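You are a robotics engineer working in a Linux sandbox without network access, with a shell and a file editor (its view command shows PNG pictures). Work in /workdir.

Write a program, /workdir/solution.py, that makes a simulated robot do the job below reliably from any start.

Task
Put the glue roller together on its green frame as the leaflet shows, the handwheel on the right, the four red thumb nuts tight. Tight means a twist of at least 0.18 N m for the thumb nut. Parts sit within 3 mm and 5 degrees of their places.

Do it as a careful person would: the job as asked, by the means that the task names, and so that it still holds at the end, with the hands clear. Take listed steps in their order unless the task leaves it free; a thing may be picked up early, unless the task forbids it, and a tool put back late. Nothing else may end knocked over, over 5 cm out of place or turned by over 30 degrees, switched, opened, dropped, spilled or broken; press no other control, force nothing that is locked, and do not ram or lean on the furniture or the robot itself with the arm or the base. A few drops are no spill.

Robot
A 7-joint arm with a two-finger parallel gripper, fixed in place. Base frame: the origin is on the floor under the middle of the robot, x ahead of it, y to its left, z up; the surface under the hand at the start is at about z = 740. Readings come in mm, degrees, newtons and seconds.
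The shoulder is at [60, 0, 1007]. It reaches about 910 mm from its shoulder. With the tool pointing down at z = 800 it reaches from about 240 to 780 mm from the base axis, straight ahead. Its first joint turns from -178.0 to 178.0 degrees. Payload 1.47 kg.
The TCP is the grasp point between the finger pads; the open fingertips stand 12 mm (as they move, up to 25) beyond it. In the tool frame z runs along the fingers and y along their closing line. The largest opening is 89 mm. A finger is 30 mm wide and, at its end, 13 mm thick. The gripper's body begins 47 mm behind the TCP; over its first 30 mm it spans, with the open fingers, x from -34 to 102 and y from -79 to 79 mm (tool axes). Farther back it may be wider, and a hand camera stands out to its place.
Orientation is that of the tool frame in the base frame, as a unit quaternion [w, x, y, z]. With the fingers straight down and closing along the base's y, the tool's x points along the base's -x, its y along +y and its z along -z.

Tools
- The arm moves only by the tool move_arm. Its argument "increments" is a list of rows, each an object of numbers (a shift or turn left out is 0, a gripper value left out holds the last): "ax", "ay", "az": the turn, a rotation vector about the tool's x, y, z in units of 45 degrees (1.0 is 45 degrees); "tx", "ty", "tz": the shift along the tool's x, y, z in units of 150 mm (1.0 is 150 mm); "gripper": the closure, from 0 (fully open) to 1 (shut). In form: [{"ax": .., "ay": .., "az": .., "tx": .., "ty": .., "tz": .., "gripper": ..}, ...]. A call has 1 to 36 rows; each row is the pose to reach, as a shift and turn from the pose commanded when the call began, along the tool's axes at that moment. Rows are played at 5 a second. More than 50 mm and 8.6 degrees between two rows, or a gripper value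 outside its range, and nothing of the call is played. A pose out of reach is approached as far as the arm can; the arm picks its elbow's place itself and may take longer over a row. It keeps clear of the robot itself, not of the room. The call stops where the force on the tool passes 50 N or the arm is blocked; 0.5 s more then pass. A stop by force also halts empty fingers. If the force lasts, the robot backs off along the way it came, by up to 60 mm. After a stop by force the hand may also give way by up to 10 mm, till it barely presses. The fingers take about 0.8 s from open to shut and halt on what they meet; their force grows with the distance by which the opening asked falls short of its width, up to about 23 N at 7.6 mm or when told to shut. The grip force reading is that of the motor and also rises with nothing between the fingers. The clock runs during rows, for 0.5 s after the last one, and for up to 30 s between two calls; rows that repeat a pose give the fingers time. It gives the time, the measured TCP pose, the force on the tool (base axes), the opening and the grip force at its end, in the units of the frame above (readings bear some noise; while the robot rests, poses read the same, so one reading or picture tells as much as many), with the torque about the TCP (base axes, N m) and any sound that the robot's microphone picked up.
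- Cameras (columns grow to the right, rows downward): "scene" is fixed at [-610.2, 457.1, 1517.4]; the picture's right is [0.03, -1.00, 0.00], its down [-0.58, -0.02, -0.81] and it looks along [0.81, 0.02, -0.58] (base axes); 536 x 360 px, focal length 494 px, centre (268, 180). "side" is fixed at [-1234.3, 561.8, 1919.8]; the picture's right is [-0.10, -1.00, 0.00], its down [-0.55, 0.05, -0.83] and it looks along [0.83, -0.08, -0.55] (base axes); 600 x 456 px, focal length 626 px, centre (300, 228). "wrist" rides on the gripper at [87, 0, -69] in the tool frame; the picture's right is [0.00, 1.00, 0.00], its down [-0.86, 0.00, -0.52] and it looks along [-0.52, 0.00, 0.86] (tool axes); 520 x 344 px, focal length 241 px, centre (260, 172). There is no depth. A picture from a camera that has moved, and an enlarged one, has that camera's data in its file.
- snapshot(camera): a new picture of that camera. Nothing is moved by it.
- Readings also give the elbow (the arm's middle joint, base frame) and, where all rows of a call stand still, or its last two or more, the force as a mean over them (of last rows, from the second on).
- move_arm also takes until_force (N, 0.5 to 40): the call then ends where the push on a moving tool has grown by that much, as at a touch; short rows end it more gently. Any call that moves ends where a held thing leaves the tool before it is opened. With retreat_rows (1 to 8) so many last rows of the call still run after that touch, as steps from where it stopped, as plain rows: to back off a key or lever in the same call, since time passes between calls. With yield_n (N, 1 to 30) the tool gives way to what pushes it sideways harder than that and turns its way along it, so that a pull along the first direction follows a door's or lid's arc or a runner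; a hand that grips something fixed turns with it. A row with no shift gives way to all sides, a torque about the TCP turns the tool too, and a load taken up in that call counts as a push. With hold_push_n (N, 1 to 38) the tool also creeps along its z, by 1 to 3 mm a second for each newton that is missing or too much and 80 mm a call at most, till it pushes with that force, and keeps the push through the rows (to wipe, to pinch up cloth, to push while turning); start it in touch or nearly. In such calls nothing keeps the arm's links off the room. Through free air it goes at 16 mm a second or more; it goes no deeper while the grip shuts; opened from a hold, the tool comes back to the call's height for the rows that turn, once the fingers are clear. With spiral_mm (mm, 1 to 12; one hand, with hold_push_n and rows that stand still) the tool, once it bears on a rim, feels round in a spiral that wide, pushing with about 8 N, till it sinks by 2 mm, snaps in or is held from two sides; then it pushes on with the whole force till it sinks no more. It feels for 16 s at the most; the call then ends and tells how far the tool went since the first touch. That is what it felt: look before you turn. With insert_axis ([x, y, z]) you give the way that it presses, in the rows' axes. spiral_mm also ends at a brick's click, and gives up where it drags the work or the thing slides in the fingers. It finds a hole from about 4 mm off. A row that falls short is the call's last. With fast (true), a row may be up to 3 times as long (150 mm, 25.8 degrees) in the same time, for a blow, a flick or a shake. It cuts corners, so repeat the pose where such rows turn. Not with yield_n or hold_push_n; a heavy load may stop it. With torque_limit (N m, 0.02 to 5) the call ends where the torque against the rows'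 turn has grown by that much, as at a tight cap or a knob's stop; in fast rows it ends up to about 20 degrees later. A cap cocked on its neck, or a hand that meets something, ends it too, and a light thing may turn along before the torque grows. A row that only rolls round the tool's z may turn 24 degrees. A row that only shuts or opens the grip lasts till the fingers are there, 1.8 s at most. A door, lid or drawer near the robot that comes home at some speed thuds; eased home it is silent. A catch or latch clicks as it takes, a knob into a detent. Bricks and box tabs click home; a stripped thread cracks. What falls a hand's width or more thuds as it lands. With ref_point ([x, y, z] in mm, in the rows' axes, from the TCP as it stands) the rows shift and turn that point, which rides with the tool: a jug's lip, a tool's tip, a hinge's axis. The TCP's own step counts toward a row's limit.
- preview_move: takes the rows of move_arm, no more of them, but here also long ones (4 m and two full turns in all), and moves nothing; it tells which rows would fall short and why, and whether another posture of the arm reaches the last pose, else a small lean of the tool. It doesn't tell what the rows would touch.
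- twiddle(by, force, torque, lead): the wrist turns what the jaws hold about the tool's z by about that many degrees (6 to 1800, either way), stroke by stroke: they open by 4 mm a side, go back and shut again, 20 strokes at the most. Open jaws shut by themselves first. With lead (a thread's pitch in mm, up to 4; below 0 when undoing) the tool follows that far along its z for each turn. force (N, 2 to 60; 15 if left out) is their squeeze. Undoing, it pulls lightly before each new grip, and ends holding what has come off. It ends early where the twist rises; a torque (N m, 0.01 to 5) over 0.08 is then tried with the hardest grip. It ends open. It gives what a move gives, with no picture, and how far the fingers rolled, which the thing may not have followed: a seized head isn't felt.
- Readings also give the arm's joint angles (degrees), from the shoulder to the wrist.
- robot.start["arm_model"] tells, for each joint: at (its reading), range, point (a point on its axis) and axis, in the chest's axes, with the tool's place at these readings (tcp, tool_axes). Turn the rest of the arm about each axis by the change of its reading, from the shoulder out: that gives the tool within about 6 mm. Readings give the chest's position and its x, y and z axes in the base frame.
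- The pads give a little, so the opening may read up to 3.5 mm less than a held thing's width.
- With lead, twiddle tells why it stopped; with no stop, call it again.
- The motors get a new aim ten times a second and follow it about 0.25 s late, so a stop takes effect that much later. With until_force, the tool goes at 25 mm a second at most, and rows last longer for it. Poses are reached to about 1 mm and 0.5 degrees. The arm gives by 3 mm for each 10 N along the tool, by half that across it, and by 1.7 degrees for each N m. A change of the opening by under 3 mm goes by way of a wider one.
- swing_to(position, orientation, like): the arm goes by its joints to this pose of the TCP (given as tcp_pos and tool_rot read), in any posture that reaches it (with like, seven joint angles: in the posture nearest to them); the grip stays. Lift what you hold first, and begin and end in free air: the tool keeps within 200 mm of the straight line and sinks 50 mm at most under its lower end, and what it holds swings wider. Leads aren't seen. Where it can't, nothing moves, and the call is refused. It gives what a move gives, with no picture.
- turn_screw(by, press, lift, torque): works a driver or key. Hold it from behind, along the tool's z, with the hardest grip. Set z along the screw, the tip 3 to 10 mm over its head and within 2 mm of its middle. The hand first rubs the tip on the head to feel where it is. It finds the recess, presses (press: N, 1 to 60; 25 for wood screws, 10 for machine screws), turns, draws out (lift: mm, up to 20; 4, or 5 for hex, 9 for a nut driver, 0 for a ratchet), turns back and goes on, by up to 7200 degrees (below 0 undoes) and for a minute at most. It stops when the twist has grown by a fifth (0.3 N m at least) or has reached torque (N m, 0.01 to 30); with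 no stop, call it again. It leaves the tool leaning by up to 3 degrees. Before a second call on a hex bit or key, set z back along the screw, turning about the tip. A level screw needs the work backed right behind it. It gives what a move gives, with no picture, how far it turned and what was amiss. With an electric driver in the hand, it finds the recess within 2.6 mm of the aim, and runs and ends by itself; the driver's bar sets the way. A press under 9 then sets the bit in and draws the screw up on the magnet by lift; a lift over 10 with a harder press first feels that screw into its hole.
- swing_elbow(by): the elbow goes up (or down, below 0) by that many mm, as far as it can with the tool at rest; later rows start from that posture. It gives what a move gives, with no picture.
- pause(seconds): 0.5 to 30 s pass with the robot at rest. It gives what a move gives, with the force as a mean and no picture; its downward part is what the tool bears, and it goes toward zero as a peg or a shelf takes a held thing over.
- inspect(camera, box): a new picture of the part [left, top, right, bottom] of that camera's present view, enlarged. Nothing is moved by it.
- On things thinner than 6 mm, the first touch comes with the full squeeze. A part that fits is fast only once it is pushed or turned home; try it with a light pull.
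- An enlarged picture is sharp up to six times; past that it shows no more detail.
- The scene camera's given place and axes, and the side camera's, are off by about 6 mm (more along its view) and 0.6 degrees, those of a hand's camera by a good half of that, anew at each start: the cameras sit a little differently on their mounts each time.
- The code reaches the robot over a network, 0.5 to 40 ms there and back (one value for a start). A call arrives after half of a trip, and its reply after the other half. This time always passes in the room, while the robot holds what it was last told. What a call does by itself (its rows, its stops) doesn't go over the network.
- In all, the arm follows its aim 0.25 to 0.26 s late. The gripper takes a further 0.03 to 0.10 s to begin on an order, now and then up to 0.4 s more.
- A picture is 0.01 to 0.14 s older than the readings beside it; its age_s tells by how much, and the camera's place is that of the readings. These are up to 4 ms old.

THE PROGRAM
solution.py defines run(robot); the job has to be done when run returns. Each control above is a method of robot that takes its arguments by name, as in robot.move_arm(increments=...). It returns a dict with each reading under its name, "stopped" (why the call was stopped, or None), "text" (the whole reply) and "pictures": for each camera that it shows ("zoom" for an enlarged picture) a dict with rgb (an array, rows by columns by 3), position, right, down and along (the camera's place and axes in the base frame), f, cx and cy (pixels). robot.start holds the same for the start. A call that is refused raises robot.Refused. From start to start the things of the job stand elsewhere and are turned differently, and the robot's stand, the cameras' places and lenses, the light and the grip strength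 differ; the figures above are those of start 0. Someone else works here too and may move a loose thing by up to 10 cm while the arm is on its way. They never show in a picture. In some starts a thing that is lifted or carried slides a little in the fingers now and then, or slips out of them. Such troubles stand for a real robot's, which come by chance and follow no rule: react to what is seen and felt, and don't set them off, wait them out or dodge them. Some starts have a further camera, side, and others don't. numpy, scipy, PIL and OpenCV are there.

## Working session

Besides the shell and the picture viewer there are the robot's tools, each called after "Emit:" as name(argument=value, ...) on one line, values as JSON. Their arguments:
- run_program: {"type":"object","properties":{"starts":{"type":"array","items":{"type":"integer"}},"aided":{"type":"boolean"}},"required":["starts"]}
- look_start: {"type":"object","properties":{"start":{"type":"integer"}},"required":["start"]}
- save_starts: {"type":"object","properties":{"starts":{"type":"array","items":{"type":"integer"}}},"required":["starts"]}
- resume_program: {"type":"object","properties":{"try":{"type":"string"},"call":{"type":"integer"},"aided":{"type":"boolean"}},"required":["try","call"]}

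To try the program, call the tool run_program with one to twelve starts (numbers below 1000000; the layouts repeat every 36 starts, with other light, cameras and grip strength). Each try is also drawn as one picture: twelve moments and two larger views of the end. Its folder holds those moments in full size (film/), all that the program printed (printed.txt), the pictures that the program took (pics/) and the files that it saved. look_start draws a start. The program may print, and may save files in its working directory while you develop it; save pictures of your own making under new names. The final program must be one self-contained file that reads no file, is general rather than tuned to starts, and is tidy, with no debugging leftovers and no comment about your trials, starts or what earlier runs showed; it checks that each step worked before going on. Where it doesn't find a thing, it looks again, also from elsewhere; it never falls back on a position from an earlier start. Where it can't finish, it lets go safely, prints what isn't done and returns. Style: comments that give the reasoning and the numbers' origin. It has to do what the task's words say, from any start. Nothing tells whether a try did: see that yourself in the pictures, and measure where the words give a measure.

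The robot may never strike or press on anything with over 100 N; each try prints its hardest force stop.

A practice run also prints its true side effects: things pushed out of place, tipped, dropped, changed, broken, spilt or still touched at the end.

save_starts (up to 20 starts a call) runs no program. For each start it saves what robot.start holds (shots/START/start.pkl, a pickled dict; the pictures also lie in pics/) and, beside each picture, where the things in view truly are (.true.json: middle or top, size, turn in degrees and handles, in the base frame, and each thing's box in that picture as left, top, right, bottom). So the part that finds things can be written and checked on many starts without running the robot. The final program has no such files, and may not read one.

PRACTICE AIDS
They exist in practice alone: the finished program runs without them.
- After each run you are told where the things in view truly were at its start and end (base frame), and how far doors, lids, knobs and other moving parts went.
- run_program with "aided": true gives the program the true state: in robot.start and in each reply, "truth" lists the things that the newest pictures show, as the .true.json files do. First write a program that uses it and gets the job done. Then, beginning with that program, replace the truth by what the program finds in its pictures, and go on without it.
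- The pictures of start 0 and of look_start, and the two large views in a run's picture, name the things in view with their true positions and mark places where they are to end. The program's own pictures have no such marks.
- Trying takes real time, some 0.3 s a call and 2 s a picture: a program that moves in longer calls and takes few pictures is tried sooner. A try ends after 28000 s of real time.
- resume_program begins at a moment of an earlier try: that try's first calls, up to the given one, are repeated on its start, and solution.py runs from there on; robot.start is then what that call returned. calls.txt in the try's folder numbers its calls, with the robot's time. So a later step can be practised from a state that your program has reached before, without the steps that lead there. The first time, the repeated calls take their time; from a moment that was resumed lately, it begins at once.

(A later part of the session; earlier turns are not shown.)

Emit:
run_program(starts=[52,42], aided=true)

```text
start 52: the program ran to its end; ended at 612 s after 332 calls; force stops 0; side effects: none; picture: runs/020_start52/film.png
truly, at the start (base frame, mm): steel glue roller middle [329.0, 688.0, 778.0], turned -90.0 degrees; rubber roller middle [416.0, 700.0, 778.0], turned -90.0 degrees; glue trough middle [490.0, 648.0, 754.0], turned -89.0 degrees; feed table middle [280.0, 25.0, 756.0], turned 95.0 degrees; orange wiper bar middle [530.0, 420.0, 765.0], turned -90.0 degrees; brass bearing block middle [488.0, 404.0, 750.0], turned 150.0 degrees; white spacer block middle [328.0, 270.0, 777.0], turned 94.0 degrees; black bearing block middle [574.0, 323.0, 751.0], turned -65.0 degrees; bridge bar middle [510.0, 85.0, 761.0], turned -90.0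 degrees; brass bearing block middle [616.0, 419.0, 750.0], turned -34.0 degrees; white spacer block middle [635.0, 195.0, 777.0], turned 105.0 degrees; black bearing block middle [394.0, -58.0, 751.0], turned 64.0 degrees; bridge bar middle [510.0, 35.0, 761.0], turned -90.0 degrees; thumb nut middle [466.0, 237.0, 748.0], turned 17.0 degrees; thumb nut middle [516.0, 196.0, 748.0], turned 72.0 degrees; thumb nut middle [635.0, 299.0, 748.0], turned 18.0 degrees
truly, at the end (base frame, mm): steel glue roller middle [329.0, 688.0, 778.0], turned -90.0 degrees; rubber roller middle [416.0, 700.0, 778.0], turned -90.0 degrees; glue trough middle [490.0, 648.0, 754.0], turned -89.0 degrees; feed table middle [280.0, 25.0, 756.0], turned 95.0 degrees; orange wiper bar middle [530.0, 420.0, 765.0], turned -90.0 degrees; brass bearing block middle [410.0, 505.0, 780.0], turned -90.0 degrees; white spacer block middle [328.0, 270.0, 777.0], turned 94.0 degrees; black bearing block middle [574.0, 323.0, 751.0], turned -65.0 degrees; bridge bar middle [510.0, 85.0, 761.0], turned -90.0 degrees; brass bearing block middle [624.0, 487.0, 750.0], turned -36.0 degrees; white spacer block middle [635.0, 195.0, 777.0], turned 105.0 degrees; black bearing block middle [394.0, -58.0, 751.0], turned 64.0 degrees; bridge bar middle [510.0, 35.0, 761.0], turned -90.0 degrees; thumb nut middle [466.0, 237.0, 748.0], turned 17.0 degrees; thumb nut middle [516.0, 196.0, 748.0], turned 72.0 degrees; thumb nut middle [635.0, 299.0, 748.0], turned 18.0 degrees
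brass bearing block: the fingers closed to 0 mm on the brass bearing block, not 20
brass bearing block: the brass bearing block is no longer where it was seen
brass bearing block: the fingers met something on the way to the brass bearing block
brass bearing block: the fingers met something on the way to the brass bearing block
brass bearing block: the fingers met something on the way to the brass bearing block
brass bearing block: the fingers met something on the way to the brass bearing block
brass bearing block: the fingers met something on the way to the brass bearing block
brass bearing block: the fingers met something on the way to the brass bearing block
brass bearing block: the fingers met something on the way to the brass bearing block
brass bearing block: the fingers met something on the way to the brass bearing block
brass bearing block: the fingers met something on the way to the brass bearing block
Stopped: the brass bearing block could not be fitted. Not done: brass bearing block, glue trough, steel glue roller, feed table, orange wiper bar, white spacer block, white spacer block, rubber roller, black bearing block, black bearing block, bridge bar, bridge bar, thumb nut, thumb nut, thumb nut, thumb nut
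{'aside': 127, 'swings': 5, 'back': 113} 282

start 42: the program ran to its end; ended at 7041 s after 1655 calls; force stops 0; side effects: none; picture: runs/020_start42/film.png
truly, at the start (base frame, mm): steel glue roller middle [379.0, 438.0, 778.0], turned -90.0 degrees; rubber roller middle [466.0, 450.0, 778.0], turned -90.0 degrees; glue trough middle [546.0, 376.0, 754.0], turned -86.0 degrees; feed table middle [578.0, 4.0, 766.0], turned 43.0 degrees; orange wiper bar middle [580.0, 170.0, 765.0], turned -90.0 degrees; brass bearing block middle [660.0, -213.0, 750.0], turned -59.0 degrees; white spacer block middle [376.0, -31.0, 777.0], turned 102.0 degrees; black bearing block middle [355.0, 28.0, 751.0], turned -86.0 degrees; bridge bar middle [560.0, -165.0, 761.0], turned -90.0 degrees; brass bearing block middle [647.0, 109.0, 750.0], turned 159.0 degrees; white spacer block middle [675.0, 16.0, 777.0], turned 82.0 degrees; black bearing block middle [455.0, -334.0, 751.0], turned 77.0 degrees; bridge bar middle [560.0, -215.0, 761.0], turned -90.0 degrees; thumb nut middle [514.0, 16.0, 748.0], turned 20.0 degrees; thumb nut middle [559.0, -59.0, 749.0], turned -160.0 degrees; thumb nut middle [575.0, 37.0, 750.0], turned 18.0 degrees
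truly, at the end (base frame, mm): steel glue roller middle [460.0, 160.0, 789.0], turned -90.0 degrees; rubber roller middle [460.0, 170.0, 863.0], turned 90.0 degrees; glue trough middle [460.0, 169.0, 766.0], turned 90.0 degrees; feed table middle [381.0, 170.0, 816.0], turned -90.0 degrees; orange wiper bar middle [489.0, 170.0, 803.0], turned -90.0 degrees; brass bearing block middle [460.0, 255.0, 780.0], turned 90.0 degrees; white spacer block middle [460.0, 255.0, 827.0], turned 90.0 degrees; black bearing block middle [460.0, 85.0, 874.0], turned -90.0 degrees; bridge bar middle [461.0, 255.0, 889.0], turned 90.0 degrees; brass bearing block middle [460.0, 85.0, 780.0], turned 90.0 degrees; white spacer block middle [460.0, 85.0, 827.0], turned 90.0 degrees; black bearing block middle [460.0, 255.0, 874.0], turned -90.0 degrees; bridge bar middle [461.0, 84.0, 890.0], turned -90.0 degrees; thumb nut middle [493.0, 255.0, 902.0], turned 65.0 degrees; thumb nut middle [427.0, 85.0, 903.0], turned -86.0 degrees; thumb nut middle [494.0, 85.0, 903.0], turned -28.0 degrees
feed table: the white spacer block is no longer where it was seen
feed table: the thumb nut is no longer where it was seen
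feed table: the thumb nut is no longer where it was seen
feed table: the thumb nut is no longer where it was seen
feed table: the thumb nut is no longer where it was seen
feed table: the feed table is no longer where it was seen
orange wiper bar: the wiper bar does not pass between the posts
orange wiper bar: the orange wiper bar is no longer where it was seen
orange wiper bar: the orange wiper bar is no longer where it was seen
black bearing block: the black bearing block sticks 21 mm above its seat
thumb nut: the fingers closed to 17 mm on the thumb nut, not 26
thumb nut: the arm was stopped: stopped in row 2: the arm was blocked; the commanded pose is now the measured one
thumb nut: the arm was stopped: stopped in row 2: the arm was blocked; the commanded pose is now the measured one
thumb nut: the thumb nut sticks 9 mm above its seat
thumb nut: the thumb nut sticks 12 mm above its seat
thumb nut: a thumb nut is not down and tight; it bore 0.00 N m
thumb nut: a thumb nut is not down and tight; it bore 0.00 N m
thumb nut: a thumb nut is not down and tight; it bore 0.00 N m
thumb nut: a thumb nut is not down and tight; it bore 0.00 N m
thumb nut: a thumb nut is not down and tight; it bore 0.00 N m
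thumb nut: a thumb nut is not down and tight; it bore 0.00 N m
thumb nut: a thumb nut is not down and tight; it bore 0.00 N m
Stopped: the thumb nut could not be fitted. Not done: thumb nut
{'aside': 185, 'swings': 27, 'back': 146} 4159
```

```bash
cd /workdir; wc -l src/*.py dev/*.py; ls runs | tail -8
```

```text
   173 src/10_geometry.py
   173 src/20_models.py
   280 src/30_vision.py
   152 src/40_arm.py
   321 src/50_world.py
   103 src/60_hand.py
   263 src/65_survey.py
   205 src/70_skills.py
   129 src/80_job.py
    20 dev/dtest.py
    23 dev/e1.py
    31 dev/e2.py
    17 dev/e3.py
    41 dev/e4.py
    13 dev/e5.py
    10 dev/e6.py
    21 dev/e7.py
     8 dev/e8.py
     5 dev/e9.py
    65 dev/explib.py
   108 dev/geo.py
    71 dev/hook.py
    14 dev/mont.py
     4 dev/mv.py
    35 dev/off.py
    68 dev/pfit.py
    21 dev/ptest.py
    14 dev/stest.py
    15 dev/tri.py
  2403 total
019_start47
019_start52
019_start58
019_start61
019_start68
019_start71
020_start42
020_start52
```

```bash
cd /workdir; cat src/10_geometry.py src/20_models.py
```

```text
import itertools
import re
from collections import Counter
from functools import lru_cache, reduce

import cv2
import numpy as np
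from numpy.linalg import inv, norm
from scipy.ndimage import binary_opening, gaussian_filter1d, median_filter
from scipy.spatial import cKDTree
from scipy.spatial.transform import Rotation


class Trouble(Exception):
    """A step did not work out; the text says what was seen or felt."""


class Lost(Trouble):
    """These things are not where they were believed to be."""

    def __init__(self, things, text):
        super().__init__(text)
        self.things = things


# ---------------------------------------------------------------- geometry
# Poses are 4 x 4 matrices; lengths are in mm and angles in degrees.

UP = np.array([0, 0, 1.])


def pose(shift=(0, 0, 0), turn=(0, 0, 0)):
    T = np.eye(4)
    T[:3, :3] = Rotation.from_rotvec(turn, degrees=True).as_matrix()
    T[:3, 3] = shift
    return T


def spin(axis, angle):
    return pose(turn=np.eye(3)[axis] * angle)


def raised(T, dz):
    return pose((0, 0, dz)) @ T


def turn_of(T):
    return Rotation.from_matrix(T[:3, :3]).as_rotvec(degrees=True)


def place(T, points):
    return np.asarray(points, float) @ T[:3, :3].T + T[:3, 3]


def wrap(angle):
    return (angle + 180) % 360 - 180


def bearing(v):
    return np.degrees(np.arctan2(v[1], v[0]))


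def ring(centre, radius, n):
    a = np.arange(n) * 2 * np.pi / n
    return np.c_[np.cos(a), np.sin(a)] * radius + centre


class Prism:
    """A convex outline drawn out along one axis. The lengthwise edges of a
    round one show only where they form its silhouette."""

    def __init__(self, outline, span, axis=2, round_=False):
        outline, n = np.array(outline, float), len(outline)
        order = np.roll([0, 1, 2], axis + 1)
        self.corners = np.vstack([np.c_[outline, np.full(n, z)] for z in sorted(span)])[:, order]
        e = np.roll(outline, -1, 0) - outline
        sides = np.c_[e[:, 1], -e[:, 0], np.zeros(n)] / norm(e, axis=1)[:, None]
        self.normals = np.vstack([sides, [[0, 0, -1], [0, 0, 1]]])[:, order]
        self.offsets = (self.corners @ self.normals.T).max(0)
        self.edges = []  # two corners, two faces, silhouette only
        for i in range(n):
            j = (i + 1) % n
            self.edges += [(i, j, i, n, False), (i + n, j + n, i, n + 1, False),
                           (j, j + n, i, j, round_)]


def spans(*sizes):
    """Each size is a (from, to) pair, or a half width about zero."""
    return np.array([sorted(s) if np.ndim(s) else (-s, s) for s in sizes], float)


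def box(x, y, z):
    (x0, x1), (y0, y1), span = spans(x, y, z)
    return Prism([(x0, y0), (x1, y0), (x1, y1), (x0, y1)], span)


def rod(centre, radius, span, axis=2, sides=None):
    return Prism(ring(centre, radius, sides or (32 if radius > 10 else 16)), span, axis, True)


class Shape:
    """Convex solids joined into one body, with points along its edges to
    match pictures and points all over it to keep clear of."""

    def __init__(self, solids, holes=(), step=2.0):
        self.solids = solids
        self.normals = np.vstack([s.normals for s in solids])
        self.offsets = np.concatenate([s.offsets for s in solids])
        self.first = np.cumsum([0] + [len(s.offsets) for s in solids[:-1]])
        corners = np.vstack([s.corners for s in solids])
        self.low, self.high = corners.min(0), corners.max(0)
        self.middle = (self.low + self.high) / 2
        self.corners = np.array(list(itertools.product(*zip(self.low, self.high))))
        rows = []
        for s in solids:
            for i, j, f, g, round_ in s.edges:
                a, e = s.corners[i], s.corners[j] - s.corners[i]
                n = max(1, int(norm(e) / step))
                rows += [[*(a + e * (k + .5) / n), *(e / norm(e)), *s.normals[f], *s.normals[g], round_]
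                         for k in range(n)]
        rows = np.array(rows)
        P, n1, n2 = rows[:, :3], rows[:, 6:9], rows[:, 9:12]
        # Where solids meet flush, their edges are none of the body's. Of the
        # three quadrants round an edge, none (ridge) or two (groove) are filled.
        filled = sum(self.contains(P + .05 * d).astype(int) for d in (n1 - 1.5 * n2, n2 - 1.5 * n1, n1 + n2))
        square = np.abs((n1 * n2).sum(1)) < .2
        groove = square & (filled == 2)
        keep = groove | np.where(square, filled == 0, ~self.contains(P + .05 * (n1 + n2)))
        rims = [[x + r * c, y + r * s, z, -s, c, 0, 0, 0, up, 0, 0, up, False]
                for x, y, z, r, up in holes for c, s in ring((0, 0), 1, 20)]
        rows = np.vstack([rows[keep], np.reshape(rims, (-1, 13))])
        self.points, self.tangents = rows[:, :3], rows[:, 3:6]
        self.n1, self.n2, self.round = rows[:, 6:9], rows[:, 9:12], rows[:, 12] > 0
        self.groove = np.r_[groove[keep], np.zeros(len(rims), bool)]
        self.skin = self._skin(max(3.0, step))

    def _skin(self, step):
        """Points on the faces, one to a cell of the given size."""
        found = [self.points]
        for s in self.solids:
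            low, high = s.corners.min(0), s.corners.max(0)
            axes = [np.linspace(a, b, int((b - a) / step) + 2) for a, b in zip(low, high)]
            grid = np.stack(np.meshgrid(*axes), -1).reshape(-1, 3)
            depth = (grid @ s.normals.T - s.offsets).max(1)
            found.append(grid[(depth < .01) & (depth > -step / 2)])
        found = np.vstack(found)
        return found[np.unique(np.round(found / step), axis=0, return_index=True)[1]]

    def distance(self, points):
        """About how far each point is outside the body; below 0 inside."""
        return np.maximum.reduceat(points @ self.normals.T - self.offsets, self.first, axis=1).min(1)

    def contains(self, points):
        return self.distance(points) < 0

    def hides(self, eye, points):
        """Which points lie behind the body, seen from eye."""
        length = norm(points - eye, axis=1)[:, None]
        slope = ((points - eye) / length) @ self.normals.T
        slope[np.abs(slope) < 1e-9] = 1e-9
        t = (self.offsets - .02 - self.normals @ eye) / slope
        enter = np.maximum.reduceat(np.where(slope < 0, t, 0), self.first, axis=1)
        leave = np.minimum.reduceat(np.where(slope > 0, t, 1e9), self.first, axis=1)
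        return ((enter < leave) & (enter < length - .4)).any(1)

    def edges_seen(self, eye, most):
        """Up to `most` of the edge points that show from eye."""
        f1, f2 = [(n * (eye - self.points)).sum(1) > 0 for n in (self.n1, self.n2)]
        i = np.flatnonzero(np.where(self.round, f1 != f2, f1 | f2 | self.groove))
        i = i[::len(i) // most + 1]
        return i[~self.hides(eye, self.points[i])]


# ---------------------------------------------------------------- the things
# Sizes were measured in close-up pictures. A standing thing's origin is the
# middle of its underside; a roller's is the middle of its barrel. The frame's
# x runs to the right as seen from its label, its y to the back.

SIDES = (-1, 1)


def frame_shape():
    solids = [box(108, (-112, 56), (0, 12))]
    for a in SIDES:
        solids += [box((79 * a, 91 * a), 47, (12, 29)),                          # sill
                   rod((42 * a, -80), 8, (12, 64)), rod((42 * a, -80), 9, (64, 66)),
                   rod((42 * a, -80), 3.8, (66, 71.5)),                          # column, cap and pin
                   box((69 * a, 74 * a), 12, (12, 17)),                          # trough's end stop
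                   box((72 * a, 79 * a), (21, 25.2), (41, 67)),                  # wiper's slot
                   box((72 * a, 79 * a), (31.8, 36), (41, 67))]
        for b in SIDES:
            solids += [box((79.1 * a, 90.9 * a), (12.5 * b, 47 * b), (29, 144)),  # post
                       rod((85 * a, 33 * b), 3, (144, 169)),                     # stud
                       box((37 * a, 53 * a), (30 * b, 34.6 * b), (12, 17))]      # trough's side stop
    return Shape(solids, step=3)


def block_shape(height, notch_below, notch_above):
    """H in plan, to slide between two posts; a notch takes a roller's shaft."""
    low, high = 5.5 * notch_below, height - 5.5 * notch_above
    solids = [box(6.5, 11.9, (low, high))]
    for a in SIDES:
        solids.append(box((6.5 * a, 9.8 * a), 16.9, (low, high)))
        for span in [(0, low)] * notch_below + [(high, height)] * notch_above:
            solids.append(box(6.5, (6.5 * a, 11.9 * a), span))
            solids += [box((6.5 * b, 9.8 * b), (6.5 * a, 16.9 * a), span) for b in SIDES]
    return Shape(solids, step=1.5)


def roller_shape(wheel):
    solids = [rod((0, 0), 22, (-55.5, 55.5), 0), rod((0, 0), 5, (-101, 112 if wheel else 101), 0)]
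    solids += [rod((0, 0), 8, (63.2 * a, 73.1 * a), 0) for a in SIDES]
    return Shape(solids + [rod((0, 0), 25.6, (111.7, 125), 0)] * wheel, step=2.5)


def trough_shape():
    walls = [s for a in SIDES for s in (box(67.7, (26.9 * a, 28.7 * a), (2, 28)),
                                        box((65.9 * a, 67.7 * a), 26.9, (2, 28)))]
    return Shape([box(67.7, 28.7, (0, 2))] + walls, step=2.5)


def drilled(solids, spots, radius, thickness):
    holes = [(x, y, z, radius, up) for x, y in spots for z, up in ((0, -1), (thickness, 1))]
    return Shape(solids, holes)


def rest_shape(x, y, rail_x, rail_y, rail_top):
    rails = [box(rail_x, (rail_y[0] * a, rail_y[1] * a), (7.7, rail_top)) for a in SIDES]
    return Shape([box(x, y, (0, 7.7))] + rails, step=3)


def cradle_shape():
    forks = [box((80 * a, 90 * a), 14, (7.7, 33)) for a in SIDES]
    forks += [box((80 * a, 90 * a), (6 * b, 14 * b), (33, 41)) for a in SIDES for b in SIDES]
    return Shape([box(100, 26, (0, 7.7))] + forks, step=3)


class Kind:
    """What is known of one sort of thing.
    handles: pairs of faces to grip, each as (pose, width, half length, heights);
        the fingers close along that pose's y
    period: the turn about its z after which it looks the same
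    two_way: it is the same upside down
    rests: heights above the bench at which its origin is to be expected
    balance: the x of its centre of mass"""

    def __init__(self, name, count, colour, shape, handles=(), period=180, two_way=False, rests=(0,), balance=0):
        self.name, self.count, self.colour, self.shape, self.handles = name, count, colour, shape, handles
        self.period, self.rests = period, rests
        self.centre = np.array([balance, 0, shape.middle[2]])
        self.radius = norm((shape.high - shape.low)[:2]) / 2
        self.symmetries = [spin(2, a) for a in range(0, 360, period)]
        if two_way:
            over = pose(shape.middle) @ spin(0, 180) @ pose(-shape.middle)
            self.symmetries += [S @ over for S in self.symmetries]

    def postures(self, tumbled=False):
        """How the thing is laid out or, once tumbled, the other sides it can
        lie on: its turn and its height above the bench."""
        if not tumbled:
            return [pose((0, 0, z)) for z in self.rests]
        found, ups = [], [] if self.rests[0] else [UP]
        for turn in ((0, 0, 0), (180, 0, 0), (90, 0, 0), (-90, 0, 0), (0, 90, 0), (0, -90, 0)):
            R = pose(turn=turn) @ spin(2, 15 * (self.period == 30))  # a nut lies on a flat
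            if all(norm(S[:3, :3] @ R[2, :3] - up) > .3 for S in self.symmetries for up in ups):
                ups.append(R[2, :3])
                middle, skin = place(R, self.shape.middle), place(R, self.shape.skin)
                found.append(pose((-middle[0], -middle[1], -skin[:, 2].min())) @ R)
        return found


def block_kind(name, colour, height, notch_below, notch_above):
    heights = (2 * notch_below, height - 2 * notch_above)
    return Kind(name, 2, colour, block_shape(height, notch_below, notch_above),
                [(ALONG_X, 20, 17, heights), (ALONG_Y, 34, 10, (0, height))],
                two_way=notch_below and notch_above)


ALONG_X, ALONG_Y = spin(2, 90), np.eye(4)
BARREL = [(ALONG_Y, 44, 55.5, (0, 0))]
FRAME = Kind("frame", 1, "green", frame_shape(), period=360)
BRASS = block_kind("brass bearing block", "brass", 20, False, True)
SPACER = block_kind("white spacer block", "metal", 74, True, True)
BLACK = block_kind("black bearing block", "black", 22, True, False)
TROUGH = Kind("glue trough", 1, "metal", trough_shape(),
              [(ALONG_Y, 58, 68, (0, 28))] + [(pose((0, 28 * a, 0)), 2, 64, (4, 28)) for a in SIDES])
STEEL = Kind("steel glue roller", 1, "steel", roller_shape(True), BARREL, period=360, rests=(38,), balance=12)
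RUBBER = Kind("rubber roller", 1, "black", roller_shape(False), BARREL, rests=(38,))
FEED = Kind("feed table", 1, "metal", drilled(
    [box(65.6, 26.9, (0, 6))] + [box((54.5 * a, 65.6 * a), 26.9, (6, 20)) for a in SIDES],
    [(-42, 0), (42, 0)], 4.7, 6),
    [(ALONG_Y, 54, 66, (0, 6))] + [(pose((60 * a, 0, 0)) @ ALONG_X, 11, 27, (8, 20)) for a in SIDES], rests=(12,))
WIPER = Kind("orange wiper bar", 1, "orange", Shape([box(78, 2.8, (0, 34))]),
             [(ALONG_Y, 6, 78, (0, 34))], two_way=True, rests=(8,))
BRIDGE = Kind("bridge bar", 2, "metal", drilled([box(9.9, 46.9, (0, 9))], [(0, -33), (0, 33)], 4.05, 9),
              [(ALONG_X, 20, 47, (0, 9))], two_way=True, rests=(16.7,))
NUT = Kind("thumb nut", 4, "red",
           Shape([rod((0, 0), 13.55, (5, 17), sides=12), rod((0, 0), 6, (0, 5))],
                 [(0, 0, 17, 3.35, 1), (0, 0, 0, 3.35, -1)], step=1.5),
           [(spin(2, a), 26.2, 3.5, (5, 17)) for a in range(15, 180, 30)], period=30)
PARTS = [BRASS, TROUGH, STEEL, FEED, WIPER, SPACER, RUBBER, BLACK, BRIDGE, NUT]
CRADLE = Kind("roller cradle", 2, "wood", cradle_shape())
FEED_REST = Kind("feed table's rest", 1, "wood", rest_shape(40, 70, 30, (21, 29), 16.5))
REST_UNDER = {STEEL: CRADLE, RUBBER: CRADLE,
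              WIPER: Kind("wiper bar's stand", 1, "wood", rest_shape(70, 18, 50, (3, 10), 15)),
              BRIDGE: Kind("bridge bars' rest", 1, "wood", rest_shape(50, 52, 42, (16, 24), 16.7))}

# ---------------------------------------------------------------- the hand

OPENING = 88.8
CAMERA = pose((87, 0, -69)) @ spin(1, -31.2) @ spin(2, 90)  # in the tool frame
FOCAL = 241


def tip_depth(gap):
    """How far the fingertips stand beyond the TCP: they swing on 51 mm links."""
    return np.sqrt(51 ** 2 - (gap / 2 - 9) ** 2) - 25.7


def finger_boxes(gap, play=0):
    """The room that the fingers take as they open from gap by play a side."""
    tip, inner, outer = max(tip_depth(gap), tip_depth(gap + 2 * play)), gap / 2, gap / 2 + play
    return [b for a in SIDES for b in (
        spans(15.5, (inner * a, (outer + 8.5) * a), (tip - 41, tip)),            # pad and its plate
        spans(7.5, (inner * a, (outer + 15) * a), (tip - 45, tip - 8)),          # backing
        spans(14, (min(inner + 5, 22) * a, (outer + 20) * a), (-50, tip - 41)),  # link
        spans(10, (inner * a, (outer + 36) * a), (-60, tip - 46)))]              # heel


BODY_BOXES = [spans(25.5, 51, (-75, -46.5)), spans(29, 53, (-100, -72)), spans(40, 55, (-260, -100)),
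              spans(7, 87, (-92, -43)),                                          # outer knuckles
              spans((72, 111), 19, (-102, -62)), spans((25, 85), 8, (-135, -92)),  # camera, its arm
              spans((-56, -28), 22, (-130, -80))]                                # cable box


@lru_cache(None)
def hand_boxes(gap, play=0):
    return np.array(finger_boxes(gap, play) + BODY_BOXES)


@lru_cache(16)
def fingers_shape(gap):
    """The fingers as the wrist camera sees them, with a millimetre to spare."""
    return Shape([box(*(b + [-1, 1])) for b in finger_boxes(gap)], step=20)
```

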